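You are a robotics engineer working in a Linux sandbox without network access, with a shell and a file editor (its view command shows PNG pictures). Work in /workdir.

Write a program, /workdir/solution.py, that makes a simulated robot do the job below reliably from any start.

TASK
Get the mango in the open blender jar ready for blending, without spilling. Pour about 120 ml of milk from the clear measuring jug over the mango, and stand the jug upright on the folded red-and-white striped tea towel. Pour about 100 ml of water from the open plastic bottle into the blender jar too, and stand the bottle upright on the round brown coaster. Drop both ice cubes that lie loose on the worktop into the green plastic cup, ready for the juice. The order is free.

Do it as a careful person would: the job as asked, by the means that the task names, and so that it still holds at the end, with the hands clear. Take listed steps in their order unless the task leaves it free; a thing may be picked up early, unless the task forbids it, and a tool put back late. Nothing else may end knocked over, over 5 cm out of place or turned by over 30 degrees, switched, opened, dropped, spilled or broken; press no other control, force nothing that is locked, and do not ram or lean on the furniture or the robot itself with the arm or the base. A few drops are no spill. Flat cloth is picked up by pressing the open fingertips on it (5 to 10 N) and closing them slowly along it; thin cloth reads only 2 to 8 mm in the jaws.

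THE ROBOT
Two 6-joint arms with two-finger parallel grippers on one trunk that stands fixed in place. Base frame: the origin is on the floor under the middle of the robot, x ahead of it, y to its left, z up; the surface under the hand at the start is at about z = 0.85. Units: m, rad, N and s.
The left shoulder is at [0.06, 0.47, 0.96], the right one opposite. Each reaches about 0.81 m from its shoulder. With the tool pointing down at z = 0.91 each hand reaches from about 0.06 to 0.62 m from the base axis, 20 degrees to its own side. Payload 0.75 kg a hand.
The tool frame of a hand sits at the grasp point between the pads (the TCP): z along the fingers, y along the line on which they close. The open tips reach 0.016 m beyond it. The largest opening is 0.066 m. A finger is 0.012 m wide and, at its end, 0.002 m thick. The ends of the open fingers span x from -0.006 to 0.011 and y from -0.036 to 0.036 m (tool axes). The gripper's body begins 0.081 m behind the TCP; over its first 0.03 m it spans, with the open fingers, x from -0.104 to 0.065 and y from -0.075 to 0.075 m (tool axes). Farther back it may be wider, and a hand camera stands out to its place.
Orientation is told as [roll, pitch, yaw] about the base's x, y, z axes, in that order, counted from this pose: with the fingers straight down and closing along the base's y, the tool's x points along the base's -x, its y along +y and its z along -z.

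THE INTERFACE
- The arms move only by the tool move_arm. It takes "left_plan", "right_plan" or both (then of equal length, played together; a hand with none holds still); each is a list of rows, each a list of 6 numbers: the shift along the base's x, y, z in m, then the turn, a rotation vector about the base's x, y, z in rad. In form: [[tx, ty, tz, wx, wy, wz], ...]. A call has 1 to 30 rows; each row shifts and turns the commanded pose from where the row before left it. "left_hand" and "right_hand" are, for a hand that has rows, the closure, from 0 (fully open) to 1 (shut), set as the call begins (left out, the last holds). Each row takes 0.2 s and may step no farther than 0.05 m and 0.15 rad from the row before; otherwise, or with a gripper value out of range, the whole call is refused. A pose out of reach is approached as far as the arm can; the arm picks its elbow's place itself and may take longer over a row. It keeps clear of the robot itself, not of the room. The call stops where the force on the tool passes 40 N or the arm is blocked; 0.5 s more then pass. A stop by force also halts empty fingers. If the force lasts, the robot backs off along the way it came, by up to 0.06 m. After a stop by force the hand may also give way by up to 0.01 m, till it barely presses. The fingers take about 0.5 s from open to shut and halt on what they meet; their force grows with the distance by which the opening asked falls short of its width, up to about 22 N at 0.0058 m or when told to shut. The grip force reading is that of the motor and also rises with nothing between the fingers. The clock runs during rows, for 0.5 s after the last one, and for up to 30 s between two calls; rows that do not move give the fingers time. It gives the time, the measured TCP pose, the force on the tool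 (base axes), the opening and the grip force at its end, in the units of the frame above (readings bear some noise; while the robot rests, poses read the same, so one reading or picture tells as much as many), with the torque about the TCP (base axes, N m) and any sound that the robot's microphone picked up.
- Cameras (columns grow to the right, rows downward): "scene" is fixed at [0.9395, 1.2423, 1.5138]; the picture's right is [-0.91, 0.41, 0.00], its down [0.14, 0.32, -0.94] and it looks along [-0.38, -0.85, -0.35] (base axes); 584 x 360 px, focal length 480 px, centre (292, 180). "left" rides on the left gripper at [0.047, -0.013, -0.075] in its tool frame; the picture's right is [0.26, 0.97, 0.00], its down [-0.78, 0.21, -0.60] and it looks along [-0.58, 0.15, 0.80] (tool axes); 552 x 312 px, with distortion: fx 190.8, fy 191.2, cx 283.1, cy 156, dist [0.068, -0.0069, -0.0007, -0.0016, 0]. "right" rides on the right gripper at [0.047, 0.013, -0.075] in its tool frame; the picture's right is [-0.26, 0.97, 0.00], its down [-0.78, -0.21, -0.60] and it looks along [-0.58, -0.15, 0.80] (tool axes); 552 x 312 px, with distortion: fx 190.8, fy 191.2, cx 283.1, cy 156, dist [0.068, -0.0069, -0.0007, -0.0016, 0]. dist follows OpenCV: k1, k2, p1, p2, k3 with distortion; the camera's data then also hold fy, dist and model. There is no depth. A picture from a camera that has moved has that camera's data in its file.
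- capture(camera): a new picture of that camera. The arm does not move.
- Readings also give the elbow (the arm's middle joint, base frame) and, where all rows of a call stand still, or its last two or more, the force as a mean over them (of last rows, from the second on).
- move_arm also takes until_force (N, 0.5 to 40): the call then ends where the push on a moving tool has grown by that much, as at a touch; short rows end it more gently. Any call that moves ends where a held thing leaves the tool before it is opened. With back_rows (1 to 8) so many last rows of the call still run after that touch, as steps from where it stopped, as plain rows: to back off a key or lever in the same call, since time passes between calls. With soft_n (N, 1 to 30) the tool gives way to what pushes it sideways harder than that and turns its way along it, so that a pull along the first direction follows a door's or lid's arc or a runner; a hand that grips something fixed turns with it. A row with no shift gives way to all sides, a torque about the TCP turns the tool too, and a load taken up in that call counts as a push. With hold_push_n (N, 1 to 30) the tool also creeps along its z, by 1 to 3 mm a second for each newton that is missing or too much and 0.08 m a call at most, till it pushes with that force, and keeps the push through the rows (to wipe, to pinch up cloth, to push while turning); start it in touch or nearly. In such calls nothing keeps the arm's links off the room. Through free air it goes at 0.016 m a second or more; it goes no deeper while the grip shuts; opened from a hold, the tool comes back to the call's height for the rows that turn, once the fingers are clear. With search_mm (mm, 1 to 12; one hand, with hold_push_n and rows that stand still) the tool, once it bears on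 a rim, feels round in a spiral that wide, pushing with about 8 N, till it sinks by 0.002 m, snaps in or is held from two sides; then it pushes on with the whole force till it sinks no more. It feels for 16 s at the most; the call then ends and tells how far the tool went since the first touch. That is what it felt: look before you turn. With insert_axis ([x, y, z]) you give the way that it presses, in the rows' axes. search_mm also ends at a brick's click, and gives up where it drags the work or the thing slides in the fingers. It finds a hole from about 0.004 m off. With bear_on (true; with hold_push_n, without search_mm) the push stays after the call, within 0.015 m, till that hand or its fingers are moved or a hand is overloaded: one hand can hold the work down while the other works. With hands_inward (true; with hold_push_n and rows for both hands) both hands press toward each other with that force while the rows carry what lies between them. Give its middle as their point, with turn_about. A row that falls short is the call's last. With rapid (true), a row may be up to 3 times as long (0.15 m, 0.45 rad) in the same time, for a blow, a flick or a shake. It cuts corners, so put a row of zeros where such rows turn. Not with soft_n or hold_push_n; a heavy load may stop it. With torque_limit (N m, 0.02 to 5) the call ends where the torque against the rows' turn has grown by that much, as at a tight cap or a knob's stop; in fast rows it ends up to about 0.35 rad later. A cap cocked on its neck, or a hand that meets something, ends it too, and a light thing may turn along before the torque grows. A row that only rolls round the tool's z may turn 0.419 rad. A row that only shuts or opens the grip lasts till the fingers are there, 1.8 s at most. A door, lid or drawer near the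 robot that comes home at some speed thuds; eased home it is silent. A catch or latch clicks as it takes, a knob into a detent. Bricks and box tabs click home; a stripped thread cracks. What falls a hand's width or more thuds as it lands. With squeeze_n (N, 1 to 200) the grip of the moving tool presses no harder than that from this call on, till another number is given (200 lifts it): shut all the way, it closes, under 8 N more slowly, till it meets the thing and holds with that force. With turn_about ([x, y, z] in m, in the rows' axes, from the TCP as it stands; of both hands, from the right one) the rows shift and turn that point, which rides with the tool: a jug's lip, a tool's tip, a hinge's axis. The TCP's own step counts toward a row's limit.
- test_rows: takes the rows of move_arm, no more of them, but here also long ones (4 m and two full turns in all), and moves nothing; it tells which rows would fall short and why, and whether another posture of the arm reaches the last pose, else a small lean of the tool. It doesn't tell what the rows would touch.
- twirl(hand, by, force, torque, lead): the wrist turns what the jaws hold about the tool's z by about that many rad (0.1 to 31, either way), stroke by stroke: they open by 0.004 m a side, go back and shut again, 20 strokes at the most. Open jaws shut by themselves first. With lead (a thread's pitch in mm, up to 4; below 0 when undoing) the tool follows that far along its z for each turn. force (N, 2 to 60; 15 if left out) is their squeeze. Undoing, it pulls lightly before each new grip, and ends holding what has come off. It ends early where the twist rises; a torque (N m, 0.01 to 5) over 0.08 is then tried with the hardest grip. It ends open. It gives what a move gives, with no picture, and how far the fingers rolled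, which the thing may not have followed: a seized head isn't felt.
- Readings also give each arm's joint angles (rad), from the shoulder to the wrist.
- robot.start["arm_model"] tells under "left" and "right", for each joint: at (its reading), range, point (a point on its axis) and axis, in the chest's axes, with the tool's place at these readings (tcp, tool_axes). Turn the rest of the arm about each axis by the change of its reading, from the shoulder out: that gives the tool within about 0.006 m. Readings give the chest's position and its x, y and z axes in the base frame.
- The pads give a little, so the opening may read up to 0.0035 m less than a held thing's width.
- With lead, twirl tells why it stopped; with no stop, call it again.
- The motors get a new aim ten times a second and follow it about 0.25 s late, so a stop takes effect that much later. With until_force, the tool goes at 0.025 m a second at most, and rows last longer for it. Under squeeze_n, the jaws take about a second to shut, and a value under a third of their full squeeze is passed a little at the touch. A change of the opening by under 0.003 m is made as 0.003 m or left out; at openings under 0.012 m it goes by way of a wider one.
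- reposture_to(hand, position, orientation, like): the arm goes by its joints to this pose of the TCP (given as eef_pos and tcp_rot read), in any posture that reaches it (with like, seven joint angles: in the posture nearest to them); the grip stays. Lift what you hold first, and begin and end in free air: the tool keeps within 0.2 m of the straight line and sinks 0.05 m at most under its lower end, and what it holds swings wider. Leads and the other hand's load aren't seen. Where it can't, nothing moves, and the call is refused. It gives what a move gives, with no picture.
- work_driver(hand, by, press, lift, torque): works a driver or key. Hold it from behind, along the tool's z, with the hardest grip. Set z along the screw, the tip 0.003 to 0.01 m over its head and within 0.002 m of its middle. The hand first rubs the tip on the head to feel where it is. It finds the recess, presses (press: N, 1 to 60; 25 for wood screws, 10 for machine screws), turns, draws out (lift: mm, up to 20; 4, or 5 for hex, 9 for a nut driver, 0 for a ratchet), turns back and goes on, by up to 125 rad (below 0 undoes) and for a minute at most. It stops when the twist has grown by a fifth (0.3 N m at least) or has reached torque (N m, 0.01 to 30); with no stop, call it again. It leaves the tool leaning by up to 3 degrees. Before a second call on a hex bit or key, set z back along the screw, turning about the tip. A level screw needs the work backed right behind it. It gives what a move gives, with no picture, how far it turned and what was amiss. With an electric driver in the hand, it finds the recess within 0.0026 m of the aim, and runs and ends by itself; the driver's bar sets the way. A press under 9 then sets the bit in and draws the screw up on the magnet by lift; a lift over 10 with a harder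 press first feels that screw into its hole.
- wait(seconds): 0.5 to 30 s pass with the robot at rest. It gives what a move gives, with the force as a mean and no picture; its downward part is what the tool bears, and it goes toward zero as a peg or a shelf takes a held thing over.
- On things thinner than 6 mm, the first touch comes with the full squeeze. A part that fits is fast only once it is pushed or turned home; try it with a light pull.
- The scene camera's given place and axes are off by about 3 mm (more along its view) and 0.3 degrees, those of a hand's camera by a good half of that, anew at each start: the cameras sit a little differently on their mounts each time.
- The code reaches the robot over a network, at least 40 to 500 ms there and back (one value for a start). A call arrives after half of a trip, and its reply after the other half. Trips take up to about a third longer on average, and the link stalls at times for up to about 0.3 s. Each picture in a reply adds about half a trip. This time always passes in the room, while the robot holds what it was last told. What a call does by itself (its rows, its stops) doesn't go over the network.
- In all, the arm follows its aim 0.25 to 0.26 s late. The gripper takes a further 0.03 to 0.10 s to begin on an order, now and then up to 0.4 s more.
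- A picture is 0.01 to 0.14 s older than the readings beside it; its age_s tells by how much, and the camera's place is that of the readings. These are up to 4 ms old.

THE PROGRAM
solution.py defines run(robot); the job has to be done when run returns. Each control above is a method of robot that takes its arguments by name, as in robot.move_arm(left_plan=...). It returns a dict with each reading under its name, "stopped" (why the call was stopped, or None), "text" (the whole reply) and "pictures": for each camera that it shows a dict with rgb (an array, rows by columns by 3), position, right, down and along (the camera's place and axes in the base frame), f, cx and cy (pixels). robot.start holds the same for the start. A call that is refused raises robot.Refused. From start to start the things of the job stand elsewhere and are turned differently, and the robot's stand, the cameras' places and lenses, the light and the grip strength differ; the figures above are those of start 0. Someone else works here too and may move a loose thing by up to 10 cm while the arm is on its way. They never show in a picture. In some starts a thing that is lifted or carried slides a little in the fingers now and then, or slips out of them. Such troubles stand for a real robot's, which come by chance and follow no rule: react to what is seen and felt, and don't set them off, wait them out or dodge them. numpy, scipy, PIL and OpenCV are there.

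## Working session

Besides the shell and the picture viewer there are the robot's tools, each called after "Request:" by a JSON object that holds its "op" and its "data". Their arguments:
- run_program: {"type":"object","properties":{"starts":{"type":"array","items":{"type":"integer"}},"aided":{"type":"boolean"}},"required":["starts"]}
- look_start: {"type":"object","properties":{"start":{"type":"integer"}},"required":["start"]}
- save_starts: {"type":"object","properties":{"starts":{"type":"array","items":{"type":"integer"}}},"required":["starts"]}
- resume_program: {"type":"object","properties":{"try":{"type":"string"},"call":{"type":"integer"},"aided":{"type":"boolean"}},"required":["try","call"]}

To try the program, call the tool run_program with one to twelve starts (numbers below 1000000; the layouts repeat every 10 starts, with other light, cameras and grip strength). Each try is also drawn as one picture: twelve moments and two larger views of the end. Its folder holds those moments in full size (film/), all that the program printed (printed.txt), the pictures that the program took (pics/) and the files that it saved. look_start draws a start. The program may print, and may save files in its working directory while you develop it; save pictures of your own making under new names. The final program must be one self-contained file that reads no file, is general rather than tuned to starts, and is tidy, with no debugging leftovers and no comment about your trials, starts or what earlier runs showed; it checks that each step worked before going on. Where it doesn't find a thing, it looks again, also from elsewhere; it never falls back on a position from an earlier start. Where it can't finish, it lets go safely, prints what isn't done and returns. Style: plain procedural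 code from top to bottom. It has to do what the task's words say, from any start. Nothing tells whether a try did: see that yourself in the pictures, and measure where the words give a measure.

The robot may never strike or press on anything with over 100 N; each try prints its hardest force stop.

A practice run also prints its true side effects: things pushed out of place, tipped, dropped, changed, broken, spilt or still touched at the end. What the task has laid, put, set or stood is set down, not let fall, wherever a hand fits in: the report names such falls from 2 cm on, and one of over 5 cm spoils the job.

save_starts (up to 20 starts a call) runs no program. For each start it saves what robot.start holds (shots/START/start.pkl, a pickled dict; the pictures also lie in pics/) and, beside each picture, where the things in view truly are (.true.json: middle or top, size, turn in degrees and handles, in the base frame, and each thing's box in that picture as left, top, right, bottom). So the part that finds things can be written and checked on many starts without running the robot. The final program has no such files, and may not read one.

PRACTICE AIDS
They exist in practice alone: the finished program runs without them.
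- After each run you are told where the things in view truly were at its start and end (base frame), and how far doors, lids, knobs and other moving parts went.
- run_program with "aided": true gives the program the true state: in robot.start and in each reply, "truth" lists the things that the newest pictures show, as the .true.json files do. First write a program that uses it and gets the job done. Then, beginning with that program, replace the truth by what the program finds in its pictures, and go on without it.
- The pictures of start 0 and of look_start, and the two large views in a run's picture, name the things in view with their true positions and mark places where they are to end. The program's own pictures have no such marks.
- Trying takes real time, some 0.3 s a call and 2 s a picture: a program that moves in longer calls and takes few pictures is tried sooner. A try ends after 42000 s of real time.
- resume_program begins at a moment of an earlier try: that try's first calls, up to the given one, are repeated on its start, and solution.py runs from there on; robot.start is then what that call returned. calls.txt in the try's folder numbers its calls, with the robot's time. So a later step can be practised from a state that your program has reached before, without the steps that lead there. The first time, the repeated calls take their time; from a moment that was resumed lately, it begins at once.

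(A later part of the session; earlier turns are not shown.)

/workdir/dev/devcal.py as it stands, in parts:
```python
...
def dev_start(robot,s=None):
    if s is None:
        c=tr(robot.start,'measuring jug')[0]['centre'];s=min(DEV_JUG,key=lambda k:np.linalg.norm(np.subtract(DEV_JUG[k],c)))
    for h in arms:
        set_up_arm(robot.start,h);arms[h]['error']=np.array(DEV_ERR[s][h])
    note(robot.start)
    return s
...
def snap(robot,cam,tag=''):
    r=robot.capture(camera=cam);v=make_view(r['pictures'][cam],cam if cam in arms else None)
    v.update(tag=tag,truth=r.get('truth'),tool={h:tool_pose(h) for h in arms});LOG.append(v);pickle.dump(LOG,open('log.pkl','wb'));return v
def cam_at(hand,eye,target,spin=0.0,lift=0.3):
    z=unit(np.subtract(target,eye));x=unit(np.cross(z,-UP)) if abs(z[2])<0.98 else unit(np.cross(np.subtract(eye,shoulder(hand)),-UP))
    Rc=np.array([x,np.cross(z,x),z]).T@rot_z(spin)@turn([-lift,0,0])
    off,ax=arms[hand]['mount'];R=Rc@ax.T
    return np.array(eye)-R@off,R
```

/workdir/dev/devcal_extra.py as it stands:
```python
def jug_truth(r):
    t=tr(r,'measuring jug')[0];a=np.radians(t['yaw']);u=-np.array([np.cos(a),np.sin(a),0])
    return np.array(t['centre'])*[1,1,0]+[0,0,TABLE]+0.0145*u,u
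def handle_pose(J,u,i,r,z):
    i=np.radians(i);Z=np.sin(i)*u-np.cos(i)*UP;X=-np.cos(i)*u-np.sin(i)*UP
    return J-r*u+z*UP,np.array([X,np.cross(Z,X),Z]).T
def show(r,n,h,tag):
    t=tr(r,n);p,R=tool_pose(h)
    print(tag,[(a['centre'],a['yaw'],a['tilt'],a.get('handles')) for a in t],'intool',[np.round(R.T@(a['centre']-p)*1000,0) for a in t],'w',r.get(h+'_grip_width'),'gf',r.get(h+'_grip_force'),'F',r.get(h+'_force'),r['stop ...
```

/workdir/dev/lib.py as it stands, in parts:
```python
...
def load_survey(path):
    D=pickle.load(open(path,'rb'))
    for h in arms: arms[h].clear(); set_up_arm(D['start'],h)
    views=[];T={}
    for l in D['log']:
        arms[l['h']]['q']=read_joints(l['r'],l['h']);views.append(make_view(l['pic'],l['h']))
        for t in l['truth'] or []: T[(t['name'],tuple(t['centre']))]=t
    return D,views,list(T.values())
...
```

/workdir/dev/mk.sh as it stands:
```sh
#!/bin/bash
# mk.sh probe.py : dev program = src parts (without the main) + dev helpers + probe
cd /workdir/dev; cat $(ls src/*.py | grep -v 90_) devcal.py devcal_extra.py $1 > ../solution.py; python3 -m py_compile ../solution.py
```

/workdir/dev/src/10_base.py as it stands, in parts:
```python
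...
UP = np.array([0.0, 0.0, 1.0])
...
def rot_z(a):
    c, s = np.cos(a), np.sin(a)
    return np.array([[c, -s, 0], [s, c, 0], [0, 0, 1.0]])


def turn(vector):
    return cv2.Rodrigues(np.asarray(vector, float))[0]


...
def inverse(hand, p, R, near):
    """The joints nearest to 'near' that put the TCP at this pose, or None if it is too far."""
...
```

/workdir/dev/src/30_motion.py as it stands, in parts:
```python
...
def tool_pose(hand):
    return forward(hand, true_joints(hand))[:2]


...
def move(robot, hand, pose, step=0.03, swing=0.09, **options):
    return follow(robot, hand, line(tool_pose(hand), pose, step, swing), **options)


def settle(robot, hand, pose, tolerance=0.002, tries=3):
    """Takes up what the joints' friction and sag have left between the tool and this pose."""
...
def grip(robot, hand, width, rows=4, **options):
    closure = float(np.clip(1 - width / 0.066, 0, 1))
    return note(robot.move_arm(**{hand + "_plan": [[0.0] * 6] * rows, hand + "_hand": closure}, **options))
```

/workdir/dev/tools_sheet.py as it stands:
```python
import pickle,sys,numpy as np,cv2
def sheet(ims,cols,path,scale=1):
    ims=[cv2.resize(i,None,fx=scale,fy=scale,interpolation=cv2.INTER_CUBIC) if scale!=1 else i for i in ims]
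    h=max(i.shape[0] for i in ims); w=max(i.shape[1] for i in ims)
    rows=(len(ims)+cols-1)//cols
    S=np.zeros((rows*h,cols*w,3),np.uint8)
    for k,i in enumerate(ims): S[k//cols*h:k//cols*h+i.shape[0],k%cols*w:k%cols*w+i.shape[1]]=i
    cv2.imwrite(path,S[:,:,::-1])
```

```bash
cd /workdir
cd dev; cat >> devcal_extra.py <<'E'
def radial_pose(J,u,sig,j,z,r=0.0965):
    j=np.radians(j);n=sig*np.cross(UP,u);Z=np.cos(j)*n-np.sin(j)*UP;X=-np.sin(j)*n-np.cos(j)*UP
    return J-r*u+z*UP,np.array([X,np.cross(Z,X),Z]).T
def hd(a): return np.array([np.cos(np.radians(a)),np.sin(np.radians(a)),0])
def tool_for(Rj,point,local,hold):
    pj=point-Rj@local;return pj+Rj@hold[0],Rj@hold[1]
E
cat > p3.py <<'E'
def run(robot):
    dev_start(robot);h='right';r=robot.start
    for j,z,last in[(20,0.075,0),(42,0.085,0),(30,0.075,1)]:
        r=robot.capture(camera='scene');J,u=jug_truth(r)
        p,R=radial_pose(J,u,1,j,z)
        try:
            move(robot,h,(p-0.06*R[:,2]+[0,0,0.06],R));grip(robot,h,0.032);move(robot,h,(p-0.05*R[:,2],R));settle(robot,h,(p-0.05*R[:,2],R))
            move(robot,h,(p,R),0.015);settle(robot,h,(p,R));print('---',j,np.round((tool_pose(h)[0]-p)*1000,1))
            snap(robot,h)
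            r=grip(robot,h,0);show(r,'measuring jug',h,'grip')
            r=move(robot,h,(p+[0,0,0.08],R),0.012);show(r,'measuring jug',h,'lift')
            snap(robot,h)
            if last: break
            r=move(robot,h,(p,R),0.012);settle(robot,h,(p,R));show(r,'measuring jug',h,'down')
            r=grip(robot,h,0.032);show(r,'measuring jug',h,'open')
            move(robot,h,(p-0.06*R[:,2],R))
        except Trouble as e: print(e)
    Rj=np.array([u,np.cross(UP,u),UP]).T;hold=(Rj.T@(p-J),Rj.T@R)
    jar=np.array([0.53,0.052,1.082]);w=hd(-55);lip=np.array([0.07,0,0.145])
    def at(th,back,up):
        Rj=turn(np.cross(UP,w)*np.radians(th))@rot_z(np.radians(-55+25))
        return tool_for(Rj,jar-back*w+up*UP,lip,hold)
    move(robot,h,(p+[0,0,0.27],R))
    move(robot,'left',cam_at('left',[0.47,0.30,1.2],[0.5,0.05,1.08],0,0.0))
    snap(robot,'left')
    for th,back,up in[(0,0.09,0.17),(40,0.05,0.09),(62,0.025,0.05),(68,0.02,0.04),(71,0.02,0.035),(74,0.02,0.03),(77,0.02,0.03),(80,0.02,0.03),(40,0.05,0.09),(0,0.09,0.17)]:
        r=move(robot,h,at(th,back,up));settle(robot,h,at(th,back,up));show(r,'measuring jug',h,f'th{th}')
        snap(robot,'left')
        if th>60: robot.wait(seconds=4);snap(robot,'left');snap(robot,'scene')
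    snap(robot,h)
E
./mk.sh p3.py; python3 -c "
from lib import *
exec(open('devcal.py').read());exec(open('devcal_extra.py').read())
load_survey('../runs/004_start7/cal.pkl')
q0=np.array([0,0,1.5,0,1.5,0]);u=hd(-50);J=np.array([.361,-.227,.85])
for j in(20,30,42):
    p,R=radial_pose(J,u,1,j,.075);print(inverse('right',p,R,q0),inverse('right',p-.06*R[:,2],R,q0))
p,R=radial_pose(J,u,1,30,.075)
Rj=np.array([u,np.cross(UP,u),UP]).T;hold=(Rj.T@(p-J),Rj.T@R)
jar=np.array([0.53,0.052,1.082]);w=hd(-55);lip=np.array([0.07,0,0.145])
for th,back,up in[(0,0.09,0.17),(40,0.05,0.09),(62,0.025,0.05),(80,0.02,0.03)]:
    Rj=turn(np.cross(UP,w)*np.radians(th))@rot_z(np.radians(-55+25));P=tool_for(Rj,jar-back*w+up*UP,lip,hold);print(P[0],P[1][:,2],inverse('right',*P,q0))
P=cam_at('left',[0.47,0.30,1.2],[0.5,0.05,1.08],0,0.0);print(P[0],inverse('left',*P,q0))
"
```

```text
[ 1.1192  0.0489  2.5936  0.5776 -0.7802 -0.2818] [ 1.2565 -0.179   2.7475  0.7993 -0.7677 -0.4265]
[ 1.0932 -0.0395  2.5226  0.7961 -0.4852 -0.5293] [ 1.2016 -0.2949  2.6394  1.1795 -0.469  -0.8688]
[ 1.0561 -0.0805  2.4046 -1.5251  0.2637  1.7687] [ 1.1294 -0.3197  2.4724 -1.0267  0.3716  1.2936]
[0.3342 0.209  1.182 ] [ 0.433  0.75  -0.5  ] None
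[0.3516 0.1841 1.2154] [ 0.2978  0.9431 -0.1478] [1.1085 0.6699 0.6067 0.3481 0.4687 0.2935]
[0.3819 0.1408 1.2324] [0.2912 0.9526 0.0884] [ 1.0106  0.5029  0.9986  1.6539  0.2634 -0.7001]
[0.4063 0.106  1.2485] [0.3241 0.9056 0.2736] [ 0.9516  0.4534  1.1494 -0.7123 -0.412   1.9355]
[0.4787 0.2218 1.1563] [ 0.3641  0.3414  0.8536  0.4312  1.6921 -1.2372]
```

```bash
cd /workdir; ls -la . dev dev/src; cat dev/mk.sh
```

```text
.:
total 64
drwxr-xr-x  9 agent agent  4096 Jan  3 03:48 .
drwxr-xr-x 22 root  root   4096 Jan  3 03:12 ..
drwxr-xr-x  2 agent agent  4096 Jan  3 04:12 __pycache__
drwxr-xr-x  3 agent agent  4096 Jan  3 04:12 dev
drwxr-xr-x  2 agent agent  4096 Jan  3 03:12 pics
drwxr-xr-x 16 agent agent  4096 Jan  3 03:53 runs
drwxr-xr-x 22 agent agent  4096 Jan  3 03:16 shots
-rw-r--r--  1 agent agent 22501 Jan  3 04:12 solution.py
drwxr-xr-x  3 agent agent  4096 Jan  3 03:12 start0
drwxr-xr-x  2 agent agent  4096 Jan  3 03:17 tmp

dev:
total 120
drwxr-xr-x 3 agent agent  4096 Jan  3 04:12 .
drwxr-xr-x 9 agent agent  4096 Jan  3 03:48 ..
-rw-r--r-- 1 agent agent  3911 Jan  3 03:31 ba.py
-rw-r--r-- 1 agent agent   842 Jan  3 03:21 cam.py
-rw-r--r-- 1 agent agent  1062 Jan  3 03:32 chk.py
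-rw-r--r-- 1 agent agent  3820 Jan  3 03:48 devcal.py
-rw-r--r-- 1 agent agent   963 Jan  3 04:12 devcal_extra.py
-rw-r--r-- 1 agent agent  2118 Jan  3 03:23 kin.py
-rw-r--r-- 1 agent agent 33027 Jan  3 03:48 layouts.pkl
-rw-r--r-- 1 agent agent  1379 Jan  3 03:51 lib.py
-rwxr-xr-x 1 agent agent   230 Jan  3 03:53 mk.sh
-rw-r--r-- 1 agent agent  1740 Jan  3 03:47 mkcal.py
-rw-r--r-- 1 agent agent  1100 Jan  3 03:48 p1.py
-rw-r--r-- 1 agent agent  1225 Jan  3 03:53 p2.py
-rw-r--r-- 1 agent agent  1781 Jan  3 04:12 p3.py
-rw-r--r-- 1 agent agent  1617 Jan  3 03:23 probe_cal.py
-rw-r--r-- 1 agent agent   783 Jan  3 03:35 probe_survey.py
-rw-r--r-- 1 agent agent  3305 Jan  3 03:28 sfm.py
drwxr-xr-x 2 agent agent  4096 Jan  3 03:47 src
-rw-r--r-- 1 agent agent   389 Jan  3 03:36 survey_def.py
-rw-r--r-- 1 agent agent  1009 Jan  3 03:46 t_cal.py
-rw-r--r-- 1 agent agent   450 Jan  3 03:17 tools_sheet.py

dev/src:
total 28
drwxr-xr-x 2 agent agent 4096 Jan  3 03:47 .
drwxr-xr-x 3 agent agent 4096 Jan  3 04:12 ..
-rw-r--r-- 1 agent agent 5566 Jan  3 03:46 10_base.py
-rw-r--r-- 1 agent agent 7371 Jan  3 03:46 20_calib.py
-rw-r--r-- 1 agent agent 3000 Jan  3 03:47 30_motion.py
#!/bin/bash
# mk.sh probe.py : dev program = src parts (without the main) + dev helpers + probe
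cd /workdir/dev; cat $(ls src/*.py | grep -v 90_) devcal.py devcal_extra.py $1 > ../solution.py; python3 -m py_compile ../solution.py
```

```bash
cd /workdir/dev; cat src/10_base.py src/30_motion.py
```

```text
import cv2
import numpy as np
from scipy import ndimage
from scipy.linalg import block_diag
from scipy.optimize import least_squares
from scipy.spatial.transform import Rotation

TABLE = 0.85
UP = np.array([0.0, 0.0, 1.0])
SIDE = {"left": -1, "right": 1}
HAND_DOWN = np.diag([-1.0, 1.0, -1.0])
JOINT_LOW = np.array([-3.05, -1.81, 0.035, -3.05, -1.83, -3.05])
JOINT_HIGH = np.array([3.05, 1.22, 3.10, 3.05, 2.19, 3.05])
WRIST_TO_TCP = 0.1997

# What is known of each arm: its commanded pose, its joints, its camera's mount and their errors.
arms = {"left": {}, "right": {}}


# ---------------------------------------------------------------- geometry and kinematics

def rot_y(a):
    c, s = np.cos(a), np.sin(a)
    return np.array([[c, 0, s], [0, 1.0, 0], [-s, 0, c]])


def rot_z(a):
    c, s = np.cos(a), np.sin(a)
    return np.array([[c, -s, 0], [s, c, 0], [0, 0, 1.0]])


def turn(vector):
    return cv2.Rodrigues(np.asarray(vector, float))[0]


def turn_vector(R):
    return Rotation.from_matrix(R).as_rotvec()


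def from_rpy(rpy):
    return Rotation.from_euler("xyz", rpy).as_matrix() @ HAND_DOWN


def unit(v):
    return v / np.linalg.norm(v, axis=-1, keepdims=True)


def wrap(a):
    return (a + np.pi) % (2 * np.pi) - np.pi


def shoulder(hand):
    return np.array([0.06, -0.47 * SIDE[hand], 0.96])


def forward(hand, q):
    """The TCP's position and axes, and the places of the elbow and the wrist."""
    s = SIDE[hand]
    waist = rot_z(s * q[0])
    elbow = shoulder(hand) + waist @ rot_y(q[1]) @ [0.06, 0, 0.3]
    forearm = waist @ rot_y(q[1] + q[2])
    wrist = elbow + 0.3 * forearm[:, 2]
    R = forearm @ rot_z(s * q[3]) @ rot_y(q[4]) @ rot_z(s * q[5])
    return wrist + WRIST_TO_TCP * R[:, 2], R, elbow, wrist


def inverse(hand, p, R, near):
    """The joints nearest to 'near' that put the TCP at this pose, or None if it is too far."""
    s = SIDE[hand]
    d = p - WRIST_TO_TCP * R[:, 2] - shoulder(hand)
    upper, crank = np.hypot(0.06, 0.3), np.arctan2(0.06, 0.3)
    cosine = (d @ d - upper ** 2 - 0.09) / (0.6 * upper)
    if abs(cosine) > 1:
        return None
    bend = np.arccos(cosine)
    q0 = np.arctan2(d[1], d[0])
    q1 = np.arctan2(np.hypot(d[0], d[1]), d[2]) - np.arctan2(0.3 * np.sin(bend), upper + 0.3 * cosine) - crank
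    M = (rot_z(q0) @ rot_y(q1 + bend + crank)).T @ R
    options = [np.array([s * q0, q1, bend + crank, s * np.arctan2(g * M[1, 2], g * M[0, 2]),
                         g * np.arccos(np.clip(M[2, 2], -1, 1)), s * np.arctan2(g * M[2, 1], -g * M[2, 0])])
               for g in (1, -1)]
    return min(options, key=lambda q: np.abs(q - near).sum())


def read_pose(reply, hand):
    return np.array(reply[hand + "_eef_pos"]), from_rpy(reply[hand + "_tcp_rot"])


def read_joints(reply, hand):
    return inverse(hand, *read_pose(reply, hand), np.delete(reply[hand + "_joint angles"], 2))


# ---------------------------------------------------------------- cameras

def make_view(picture, hand=None):
    """A picture with its lens and its place. A hand's view also keeps the joint readings."""
    R = Rotation.from_matrix(np.array([picture[k] for k in ("right", "down", "along")]).T).as_matrix()
    view = {"rgb": np.asarray(picture["rgb"]), "R": R, "t": np.array(picture["position"], float), "hand": hand,
            "K": np.array([[picture["f"], 0, picture["cx"]], [0, picture.get("fy", picture["f"]), picture["cy"]],
                           [0, 0, 1]]) - [[0, 0, 0.5], [0, 0, 0.5], [0, 0, 0]],
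            "dist": np.array(picture.get("dist", np.zeros(5)), float)}
    if hand and "mount" in arms[hand]:
        offset, axes = arms[hand]["mount"]
        view["q"] = inverse(hand, view["t"] - R @ axes.T @ offset, R @ axes.T, arms[hand]["q"])
        view["R"], view["t"] = camera_pose(hand, view["q"], arms[hand]["error"])
    return view


def camera_pose(hand, q, error):
    """Where a hand's camera truly is; error holds six joint offsets and the mount's shift and turn."""
    p, R = forward(hand, q + error[:6])[:2]
    offset, axes = arms[hand]["mount"]
    return R @ turn(error[9:]) @ axes, p + R @ (offset + error[6:9])


def project(view, points):
    """Pixels of points; those beside or behind the camera land far outside the picture."""
    c = (np.asarray(points, float) - view["t"]) @ view["R"]
    ahead = c[..., 2] > 0.42 * np.linalg.norm(c, axis=-1)
    depth = np.where(ahead, c[..., 2], 1.0)
    x, y = c[..., 0] / depth, c[..., 1] / depth
    k1, k2, p1, p2, k3 = view["dist"]
    r2 = x * x + y * y
    gain = 1 + r2 * (k1 + r2 * (k2 + r2 * k3))
    K = view["K"]
    u = K[0, 0] * (x * gain + 2 * p1 * x * y + p2 * (r2 + 2 * x * x)) + K[0, 2]
    v = K[1, 1] * (y * gain + p1 * (r2 + 2 * y * y) + 2 * p2 * x * y) + K[1, 2]
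    return np.where(ahead[..., None], np.stack([u, v], -1), -1000.0)


def undistort(view, pixels):
    pixels = np.asarray(pixels, float).reshape(-1, 1, 2)
    flat = cv2.undistortPointsIter(pixels, view["K"], view["dist"], None, None, (3, 30, 1e-8)).reshape(-1, 2)
    return np.c_[flat, np.ones(len(flat))]


def at_height(view, pixels, z):
    """Where the rays through these pixels meet the level plane at height z."""
    rays = undistort(view, pixels) @ view["R"].T
    return view["t"] + rays * ((z - view["t"][2]) / np.minimum(rays[:, 2], -1e-3))[:, None]


def set_up_arm(start, hand):
    p, R = read_pose(start, hand)
    view = make_view(start["pictures"][hand])
    arms[hand].update(aim=(p, R), q=read_joints(start, hand), error=np.zeros(12),
                      mount=(R.T @ (view["t"] - p), R.T @ view["R"]))


# ---------------------------------------------------------------- moving

class Trouble(Exception):
    """A step that did not work."""


def note(reply):
    for hand in arms:
        arms[hand].update(q=read_joints(reply, hand), width=reply[hand + "_grip_width"])
    return reply


def true_joints(hand):
    return arms[hand]["q"] + arms[hand]["error"][:6]


def tool_pose(hand):
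    return forward(hand, true_joints(hand))[:2]


def look(robot, camera):
    return make_view(robot.capture(camera=camera)["pictures"][camera], camera if camera in arms else None)


def eased(n):
    """n fractions up to 1 that start and end slowly."""
    return 0.5 - 0.5 * np.cos(np.pi * np.arange(1, n + 1) / n)


def line(start, end, step=0.03, swing=0.09):
    """Poses along a straight line, at most this far apart."""
    shift, spin = end[0] - start[0], turn_vector(end[1] @ start[1].T)
    n = int(np.ceil(1.57 * max(np.linalg.norm(shift) / step, np.linalg.norm(spin) / swing, 0.1)))
    return [(start[0] + f * shift, turn(f * spin) @ start[1]) for f in eased(n)]


def joint_path(hand, poses, q):
    """The joints along these poses, or None where the arm can't follow them."""
    path = []
    for pose in poses:
        new = inverse(hand, *pose, q)
        if new is None or np.abs(new - q).max() > 0.6:
            return None
        read = new - arms[hand]["error"][:6]
        if (read < JOINT_LOW + 0.03).any() or (read > JOINT_HIGH - 0.03).any() or new[2] < 0.35:
            return None
        path.append(new)
        q = new
    return path


def follow(robot, hand, poses, rest=1, **options):
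    """Leads the true TCP through these poses, one to a row, and gives the last reply."""
    path = joint_path(hand, poses, true_joints(hand))
    if path is None:
        raise Trouble(f"the {hand} arm can't reach that far")
    read = [forward(hand, q)[:2] for q in [arms[hand]["q"]] + [q - arms[hand]["error"][:6] for q in path]]
    rows = [np.r_[b[0] - a[0], turn_vector(b[1] @ a[1].T)].tolist() for a, b in zip(read, read[1:])]
    rows += [[0.0] * 6] * rest
    for k in range(0, len(rows), 30):
        reply = note(robot.move_arm(**{hand + "_plan": rows[k:k + 30]}, **options))
        if reply["stopped"]:
            break
    return reply


def move(robot, hand, pose, step=0.03, swing=0.09, **options):
    return follow(robot, hand, line(tool_pose(hand), pose, step, swing), **options)


def settle(robot, hand, pose, tolerance=0.002, tries=3):
    """Takes up what the joints' friction and sag have left between the tool and this pose."""
    for _ in range(tries):
        p, R = tool_pose(hand)
        if np.linalg.norm(p - pose[0]) < tolerance and np.linalg.norm(turn_vector(R @ pose[1].T)) < 5 * tolerance:
            break
        move(robot, hand, pose)


def grip(robot, hand, width, rows=4, **options):
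    closure = float(np.clip(1 - width / 0.066, 0, 1))
    return note(robot.move_arm(**{hand + "_plan": [[0.0] * 6] * rows, hand + "_hand": closure}, **options))
```

```bash
cd /workdir/dev; cat src/20_calib.py; cat survey_def.py; cat devcal_extra.py; cat p3.py; sed -n '1,200p' mkcal.py; cat lib.py
```

```text
# ---------------------------------------------------------------- finding the arms' errors

ERROR_SPREAD = np.tile(np.r_[np.radians([3, 1, 1, 4, 3, 3]), [0.0015] * 3, np.radians([0.2] * 3)], 2)


def finger_mask(views):
    """The pixels that the open fingers cover: dark in nearly all views of one hand."""
    grey = np.array([v["rgb"].mean(2) for v in views])
    grey /= np.percentile(grey, 85, axis=(1, 2), keepdims=True)
    dark = cv2.morphologyEx((np.percentile(grey, 70, axis=0) < 0.55).astype(np.uint8), cv2.MORPH_OPEN, np.ones((3, 3)))
    return dark > 0


def features(view):
    free = ~ndimage.binary_dilation(arms[view["hand"]]["fingers"], iterations=6)
    sift = cv2.SIFT_create(contrastThreshold=0.012, edgeThreshold=8, enable_precise_upscale=True)
    keys, codes = sift.detectAndCompute(cv2.cvtColor(view["rgb"], cv2.COLOR_RGB2GRAY), free.astype(np.uint8))
    small = np.array([k.size < 12 for k in keys])
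    codes = codes[small]
    return undistort(view, np.array([k.pt for k in keys])[small]), np.sqrt(codes / codes.sum(1, keepdims=True))


def match_features(found):
    """Rows of view, view, feature, feature for mutual and distinct best matches."""
    rows = []
    for a in range(len(found)):
        for b in range(a):
            alike = found[a][1] @ found[b][1].T
            i, j = np.arange(len(alike)), alike.argmax(1)
            second, best = np.sqrt(np.maximum(2 - 2 * np.sort(alike, 1)[:, -2:].T, 0))
            good = (alike.argmax(0)[j] == i) & (best < 0.8 * second)
            rows += [(a, b, m, n) for m, n in zip(i[good], j[good])]
    return np.array(rows)


def camera_poses(views, errors):
    poses = [camera_pose(v["hand"], v["q"], errors[:12] if v["hand"] == "left" else errors[12:]) for v in views]
    return np.array([R for R, _ in poses]), np.array([t for _, t in poses])


def ray_gaps(R, t, a, b, ray_a, ray_b):
    """By what angle matched rays miss each other."""
    u, v = unit(np.einsum("nij,nj->ni", R[a], ray_a)), unit(np.einsum("nij,nj->ni", R[b], ray_b))
    nu, nv = np.cross(t[b] - t[a], u), np.cross(t[b] - t[a], v)
    return (nu * v).sum(1) / np.sqrt((nu ** 2).sum(1) + (nv ** 2).sum(1) + 1e-12)


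def make_tracks(found, matches, R, t, tolerance):
    """Chains matches into points in space; gives the points and rows of view, point, x, y."""
    groups = {}
    for a, b, i, j in matches:
        joined = groups.get((a, i), {(a, i)}) | groups.get((b, j), {(b, j)})
        groups.update(dict.fromkeys(joined, joined))
    points, seen = [], []
    for group in {id(g): sorted(g) for g in groups.values()}.values():
        cams = np.array([a for a, _ in group])
        rays = np.array([found[a][0][i] for a, i in group])
        d = unit(np.einsum("nij,nj->ni", R[cams], rays))
        weight = np.ones(len(d))
        for _ in range(4):
            across = (np.eye(3) - d[:, :, None] * d[:, None]) * weight[:, None, None]
            point = np.linalg.solve(across.sum(0) + 1e-9 * np.eye(3), np.einsum("nij,nj->i", across, t[cams]))
            miss = np.linalg.norm(unit(point - t[cams]) - d, axis=1)
            weight = 1 / (1 + (miss / tolerance) ** 2)
        good = miss < tolerance
        if len(set(cams[good])) >= 2 and good.mean() > 0.6 and 0.1 < np.linalg.norm(point - t[cams[0]]) < 2.5:
            seen += [(a, len(points), ray[0], ray[1]) for a, ray in zip(cams[good], rays[good])]
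            points.append(point)
    return np.array(points), np.array(seen)


def adjust_bundle(views, errors, points, seen, heights):
    """Refines the arms' errors together with the points; heights is NaN for a point at no known height."""
    cams, ids = seen[:, 0].astype(int), seen[:, 1].astype(int)
    n, known = len(views), np.isfinite(heights)
    play = np.zeros((n, 6))
    play_spread = np.tile([0.0004] * 3 + [0.001] * 3, n)
    prior = np.diag(np.r_[ERROR_SPREAD, play_spread] ** -2.0)
    for _ in range(12):
        R, t = camera_poses(views, errors)
        moved = [camera_poses(views, errors + step) for step in 1e-5 * np.eye(24)]
        effect = np.array([np.c_[t2 - t, turn_vector(R2 @ R.transpose(0, 2, 1))].ravel() / 1e-5 for R2, t2 in moved])
        effect = np.c_[effect.T, np.eye(6 * n)]
        R, t = Rotation.from_rotvec(play[:, 3:]).as_matrix() @ R, t + play[:, :3]
        arm = points[ids] - t[cams]
        c = np.einsum("nji,nj->ni", R[cams], arm)
        miss = c[:, :2] / c[:, 2:] - seen[:, 2:]
        weight = 1 / (0.003 ** 2 + (miss ** 2).sum(1))
        lens = np.zeros((len(c), 2, 3))
        lens[:, 0, 0] = lens[:, 1, 1] = 1 / c[:, 2]
        lens[:, :, 2] = -c[:, :2] / c[:, 2:] ** 2
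        by_point = lens @ R[cams].transpose(0, 2, 1)
        by_camera = np.concatenate([-by_point, np.cross(by_point, arm[:, None])], 2)
        both = np.concatenate([by_camera, by_point, miss[:, :, None]], 2)
        products = weight[:, None, None] * both.transpose(0, 2, 1) @ both
        of_camera, of_point, mixed = np.zeros((n, 10, 10)), np.zeros((len(points), 10, 10)), np.zeros((n, len(points), 6, 3))
        np.add.at(of_camera, cams, products)
        np.add.at(of_point, ids, products)
        np.add.at(mixed, (cams, ids), products[:, :6, 6:9])
        above = points[known, 2] - heights[known]
        pull = 1 / (0.003 ** 2 + above ** 2)
        of_point[known, 8, 8] += pull
        of_point[known, 8, 9] += pull * above
        spread = np.linalg.inv(of_point[:, 6:9, 6:9] + np.eye(3))
        reduced = np.einsum("apij,pjk->aipk", mixed, spread).reshape(6 * n, -1)
        mixed = mixed.transpose(0, 2, 1, 3).reshape(6 * n, -1)
        normal = block_diag(*of_camera[:, :6, :6]) - reduced @ mixed.T
        slope = of_camera[:, :6, 9].ravel() - reduced @ of_point[:, 6:9, 9].ravel()
        step = -np.linalg.solve(effect.T @ normal @ effect + prior, effect.T @ slope + prior @ np.r_[errors, play.ravel()])
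        errors, play = errors + step[:24], play + step[24:].reshape(n, 6)
        points = points - np.einsum("pij,pj->pi", spread, of_point[:, 6:9, 9] + (mixed.T @ effect @ step).reshape(-1, 3))
    return errors, points, np.linalg.norm(miss, axis=1)


def calibrate(views):
    """Finds both arms' errors from features that their views share, and corrects the views' places."""
    for hand in arms:
        arms[hand]["fingers"] = finger_mask([v for v in views if v["hand"] == hand])
    found = [features(v) for v in views]
    matches = match_features(found)
    pairs = (matches[:, 0], matches[:, 1], np.array([found[a][0][i] for a, _, i, _ in matches]),
             np.array([found[b][0][j] for _, b, _, j in matches]))
    errors = np.zeros(24)
    for scale in (0.04, 0.015, 0.005):
        errors = least_squares(lambda e: np.r_[ray_gaps(*camera_poses(views, e), *pairs) / scale, e / ERROR_SPREAD],
                               errors, loss="cauchy", x_scale=ERROR_SPREAD, max_nfev=10).x
    for tolerance in (0.012, 0.006):
        R, t = camera_poses(views, errors)
        points, seen = make_tracks(found, matches[np.abs(ray_gaps(R, t, *pairs)) < tolerance], R, t, tolerance)
        errors, points, miss = adjust_bundle(views, errors, points, seen, known_heights(views, points, seen))
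    arms["left"]["error"], arms["right"]["error"] = errors[:12], errors[12:]
    for view in views:
        view["R"], view["t"] = camera_pose(view["hand"], view["q"], arms[view["hand"]]["error"])
    return points, seen, miss


SURVEY=[(0.24,0.40,1.14,0.0,0.1,0.7),(0.40,0.44,1.15,0.25,-0.1,1.4),(0.50,0.30,1.14,-0.3,-0.35,0.6),(0.32,0.28,1.22,0.35,-0.1,-0.2),
 (0.19,0.22,1.13,-0.3,-0.05,0.5),(0.34,0.12,1.14,0.0,-0.25,1.3),(0.21,0.08,1.20,0.25,-0.15,0.5),(0.25,-0.05,1.14,0.45,-0.2,0.3)]
def survey_pose(h,k):
    x,y,z,roll,pitch,yaw=SURVEY[k];s=SIDE[h]
    return np.array([x,-s*y,z]),rpy2R([s*roll,pitch,s*yaw])
def jug_truth(r):
    t=tr(r,'measuring jug')[0];a=np.radians(t['yaw']);u=-np.array([np.cos(a),np.sin(a),0])
    return np.array(t['centre'])*[1,1,0]+[0,0,TABLE]+0.0145*u,u
def handle_pose(J,u,i,r,z):
    i=np.radians(i);Z=np.sin(i)*u-np.cos(i)*UP;X=-np.cos(i)*u-np.sin(i)*UP
    return J-r*u+z*UP,np.array([X,np.cross(Z,X),Z]).T
def show(r,n,h,tag):
    t=tr(r,n);p,R=tool_pose(h)
    print(tag,[(a['centre'],a['yaw'],a['tilt'],a.get('handles')) for a in t],'intool',[np.round(R.T@(a['centre']-p)*1000,0) for a in t],'w',r.get(h+'_grip_width'),'gf',r.get(h+'_grip_force'),'F',r.get(h+'_force'),r['stopped'])
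def radial_pose(J,u,sig,j,z,r=0.0965):
    j=np.radians(j);n=sig*np.cross(UP,u);Z=np.cos(j)*n-np.sin(j)*UP;X=-np.sin(j)*n-np.cos(j)*UP
    return J-r*u+z*UP,np.array([X,np.cross(Z,X),Z]).T
def hd(a): return np.array([np.cos(np.radians(a)),np.sin(np.radians(a)),0])
def tool_for(Rj,point,local,hold):
    pj=point-Rj@local;return pj+Rj@hold[0],Rj@hold[1]
def run(robot):
    dev_start(robot);h='right';r=robot.start
    for j,z,last in[(20,0.075,0),(42,0.085,0),(30,0.075,1)]:
        r=robot.capture(camera='scene');J,u=jug_truth(r)
        p,R=radial_pose(J,u,1,j,z)
        try:
            move(robot,h,(p-0.06*R[:,2]+[0,0,0.06],R));grip(robot,h,0.032);move(robot,h,(p-0.05*R[:,2],R));settle(robot,h,(p-0.05*R[:,2],R))
            move(robot,h,(p,R),0.015);settle(robot,h,(p,R));print('---',j,np.round((tool_pose(h)[0]-p)*1000,1))
            snap(robot,h)
            r=grip(robot,h,0);show(r,'measuring jug',h,'grip')
            r=move(robot,h,(p+[0,0,0.08],R),0.012);show(r,'measuring jug',h,'lift')
            snap(robot,h)
            if last: break
            r=move(robot,h,(p,R),0.012);settle(robot,h,(p,R));show(r,'measuring jug',h,'down')
            r=grip(robot,h,0.032);show(r,'measuring jug',h,'open')
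            move(robot,h,(p-0.06*R[:,2],R))
        except Trouble as e: print(e)
    Rj=np.array([u,np.cross(UP,u),UP]).T;hold=(Rj.T@(p-J),Rj.T@R)
    jar=np.array([0.53,0.052,1.082]);w=hd(-55);lip=np.array([0.07,0,0.145])
    def at(th,back,up):
        Rj=turn(np.cross(UP,w)*np.radians(th))@rot_z(np.radians(-55+25))
        return tool_for(Rj,jar-back*w+up*UP,lip,hold)
    move(robot,h,(p+[0,0,0.27],R))
    move(robot,'left',cam_at('left',[0.47,0.30,1.2],[0.5,0.05,1.08],0,0.0))
    snap(robot,'left')
    for th,back,up in[(0,0.09,0.17),(40,0.05,0.09),(62,0.025,0.05),(68,0.02,0.04),(71,0.02,0.035),(74,0.02,0.03),(77,0.02,0.03),(80,0.02,0.03),(40,0.05,0.09),(0,0.09,0.17)]:
        r=move(robot,h,at(th,back,up));settle(robot,h,at(th,back,up));show(r,'measuring jug',h,f'th{th}')
        snap(robot,'left')
        if th>60: robot.wait(seconds=4);snap(robot,'left');snap(robot,'scene')
    snap(robot,h)
from lib import *
import lib
lib.known_heights=lambda v,p,s: np.full(len(p),np.nan)
E={};TT={};FM={}
for s in range(10):
    D,V,T=load_survey(f'../runs/004_start{s}/cal.pkl')
    c=np.array(truth(T,'coaster')[0]['centre'])
    lib.known_heights=lambda v,P,s: np.where((np.linalg.norm(P[:,:2]-c[:2],axis=1)<.048)&(abs(P[:,2]-.856)<.02),.856,np.nan)
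    calibrate(V)
    E[s]={h:arms[h]['error'].round(5).tolist() for h in arms};TT[s]=[t for t in T if 'piece' not in t['name']]
    print(s,[t['centre'] for t in truth(T,'ice cube')])
pickle.dump((E,TT),open('layouts.pkl','wb'))
open('devcal.py','w').write('DEV_ERR='+repr(E)+'\nDEV_JUG='+repr({s:truth(TT[s],'measuring jug')[0]['centre'] for s in TT})+'''
import pickle
np.set_printoptions(suppress=True,linewidth=200,precision=4)
def tr(r,n): return [t for t in r['truth'] if t['name']==n]
def dev_start(robot,s=None):
    if s is None:
        c=tr(robot.start,'measuring jug')[0]['centre'];s=min(DEV_JUG,key=lambda k:np.linalg.norm(np.subtract(DEV_JUG[k],c)))
    for h in arms:
        set_up_arm(robot.start,h);arms[h]['error']=np.array(DEV_ERR[s][h])
    note(robot.start)
    return s
LOG=[]
def snap(robot,cam,tag=''):
    r=robot.capture(camera=cam);v=make_view(r['pictures'][cam],cam if cam in arms else None)
    v.update(tag=tag,truth=r.get('truth'),tool={h:tool_pose(h) for h in arms});LOG.append(v);pickle.dump(LOG,open('log.pkl','wb'));return v
def cam_at(hand,eye,target,spin=0.0,lift=0.3):
    z=unit(np.subtract(target,eye));x=unit(np.cross(z,-UP)) if abs(z[2])<0.98 else unit(np.cross(np.subtract(eye,shoulder(hand)),-UP))
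    Rc=np.array([x,np.cross(z,x),z]).T@rot_z(spin)@turn([-lift,0,0])
    off,ax=arms[hand]['mount'];R=Rc@ax.T
    return np.array(eye)-R@off,R
''')
import glob,pickle,sys,time
for f in sorted(glob.glob('/workdir/dev/src/*.py')): exec(compile(open(f).read(),f,'exec'))
from tools_sheet import sheet
np.set_printoptions(suppress=True,linewidth=200,precision=4)
def load_survey(path):
    D=pickle.load(open(path,'rb'))
    for h in arms: arms[h].clear(); set_up_arm(D['start'],h)
    views=[];T={}
    for l in D['log']:
        arms[l['h']]['q']=read_joints(l['r'],l['h']);views.append(make_view(l['pic'],l['h']))
        for t in l['truth'] or []: T[(t['name'],tuple(t['centre']))]=t
    return D,views,list(T.values())
def truth(T,n): return [t for t in T if t['name']==n]
def ortho(v,o,a,b,ra,rb,mm=4,grid=10):
    s=np.arange(ra[0],ra[1],1/mm);t=np.arange(rb[1],rb[0],-1/mm)
    P=np.array(o)+s[None,:,None]*.001*np.array(a)+t[:,None,None]*.001*np.array(b)
    u=project(v,P).astype(np.float32);im=cv2.remap(v['rgb'],u[...,0],u[...,1],cv2.INTER_CUBIC).copy()
    if grid:
      for x in range(-300,300,grid):
        for y in range(-300,300,grid):
            if ra[0]<=x<ra[1] and rb[0]<y<=rb[1]:
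                c=(int((x-ra[0])*mm),int((rb[1]-y)*mm));cv2.circle(im,c,2 if x%50==0 and y%50==0 else 1,(255,0,255),-1)
                if x==(ra[0]//grid+1)*grid and y%20==0: cv2.putText(im,str(y),c,0,.4,(200,0,0))
                if y==(rb[0]//grid+1)*grid and x%20==0: cv2.putText(im,str(x),c,0,.4,(200,0,0))
    return im
```

Request:
{"op": "look_start", "data": {"start": 7}}

```text
time_s: 0.0
left_eef_pos: [0.3004, 0.4699, 1.1579]
left_tcp_rot: [0.002, 0.005, 0.002]
left_force: [0.2, -0.4, 0.0]
left_moment: [0.0, 0.04, -0.01]
left_grip_width: 0.066
left_grip_force: 0.1
left_joint angles: [0.002, -0.337, 0.0, 1.585, -0.002, 1.899, 0.002]
left_elbow: [0.0171, 0.4701, 1.263]
right_eef_pos: [0.2998, -0.4707, 1.1577]
right_tcp_rot: [-0.002, 0.007, 0.0]
right_force: [0.6, -0.2, 0.0]
right_moment: [0.03, 0.0, 0.01]
right_grip_width: 0.066
right_grip_force: 0.0
right_joint angles: [0.0, -0.337, 0.0, 1.588, -0.002, 1.901, -0.002]
right_elbow: [0.017, -0.4699, 1.2632]
chest position: [0.0001, -0.0001, 0.9601]
chest axes: [[1.0, 0.0, 0.0], [0.0, 1.0, 0.0], [0.0, 0.0, 1.0]]
pictures: runs/007_start7/pics/000_scene.png, runs/007_start7/pics/000_right.png, runs/007_start7/pics/000_left.png
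```

```bash
cd /workdir; ls runs runs/006_start7 runs/006_start7/film; cat shots/7/pics/000_scene.true.json | head -c 5000
```

```text
runs:
002_start0
003_start1
004_start0
004_start1
004_start2
004_start3
004_start4
004_start5
004_start6
004_start7
004_start8
004_start9
005_start7
006_start7
007_start7

runs/006_start7:
calls.txt
film
film.png
log.pkl
pics
printed.txt
solution.py

runs/006_start7/film:
00_0s.png
01_11s.png
02_21s.png
03_37s.png
04_54s.png
05_62s.png
06_78s.png
07_90s.png
08_106s.png
09_113s.png
10_126s.png
11_128s.png
{"time_s": 0.0, "things": [{"name": "measuring jug", "centre": [0.352, -0.216, 0.922], "size": [0.173, 0.12, 0.145], "yaw": 130.0, "tilt": 0, "foot_top_z": [0.85, 0.995], "handles": [[0.299, -0.155, 0.93]], "box": [325, 149, 364, 213]}, {"name": "blender jar", "centre": [0.53, 0.026, 0.966], "size": [0.176, 0.124, 0.232], "yaw": -90.0, "tilt": 0, "foot_top_z": [0.85, 1.082], "handles": [[0.53, -0.055, 1.0]], "box": [213, 142, 270, 224]}, {"name": "folded tea towel", "centre": [0.661, -0.212, 0.858], "size": [0.158, 0.164, 0.017], "yaw": 98.0, "tilt": 0, "foot_top_z": [0.849, 0.867], "box": [247, 133, 306, 174]}, {"name": "water bottle", "centre": [0.338, 0.222, 0.956], "size": [0.064, 0.064, 0.213], "yaw": -136.0, "tilt": 0, "foot_top_z": [0.85, 1.063], "box": [219, 234, 248, 294]}, {"name": "coaster", "centre": [0.413, 0.404, 0.853], "size": [0.1, 0.1, 0.006], "yaw": 92.0, "tilt": 0, "foot_top_z": [0.85, 0.856], "box": [151, 290, 183, 325]}, {"name": "ice cube", "centre": [0.359, 0.084, 0.861], "size": [0.023, 0.023, 0.022], "yaw": 13.0, "tilt": 0, "foot_top_z": [0.85, 0.872]}, {"name": "plastic cup", "centre": [0.392, -0.016, 0.9], "size": [0.074, 0.072, 0.1], "yaw": -178.0, "tilt": 0, "foot_top_z": [0.85, 0.95], "box": [275, 195, 300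, 232]}, {"name": "tea strainer", "centre": [0.4, -0.45, 0.874], "size": [0.184, 0.065, 0.047], "yaw": -90.0, "tilt": 0, "foot_top_z": [0.85, 0.897], "handles": [[0.4, -0.41, 0.864]], "box": [364, 138, 393, 167]}, {"name": "spoon", "centre": [0.34, 0.75, 0.859], "size": [0.189, 0.039, 0.018], "yaw": -90.0, "tilt": 0, "foot_top_z": [0.85, 0.868], "handles": [[0.34, 0.776, 0.858]]}, {"name": "drinking glass", "centre": [0.59, -0.42, 0.912], "size": [0.068, 0.066, 0.125], "yaw": -50.0, "tilt": 0, "foot_top_z": [0.85, 0.975], "box": [321, 106, 341, 143]}, {"name": "drinking glass", "centre": [0.6, -0.55, 0.912], "size": [0.068, 0.066, 0.125], "yaw": -30.0, "tilt": 0, "foot_top_z": [0.85, 0.975], "box": [342, 92, 362, 128]}]}
```

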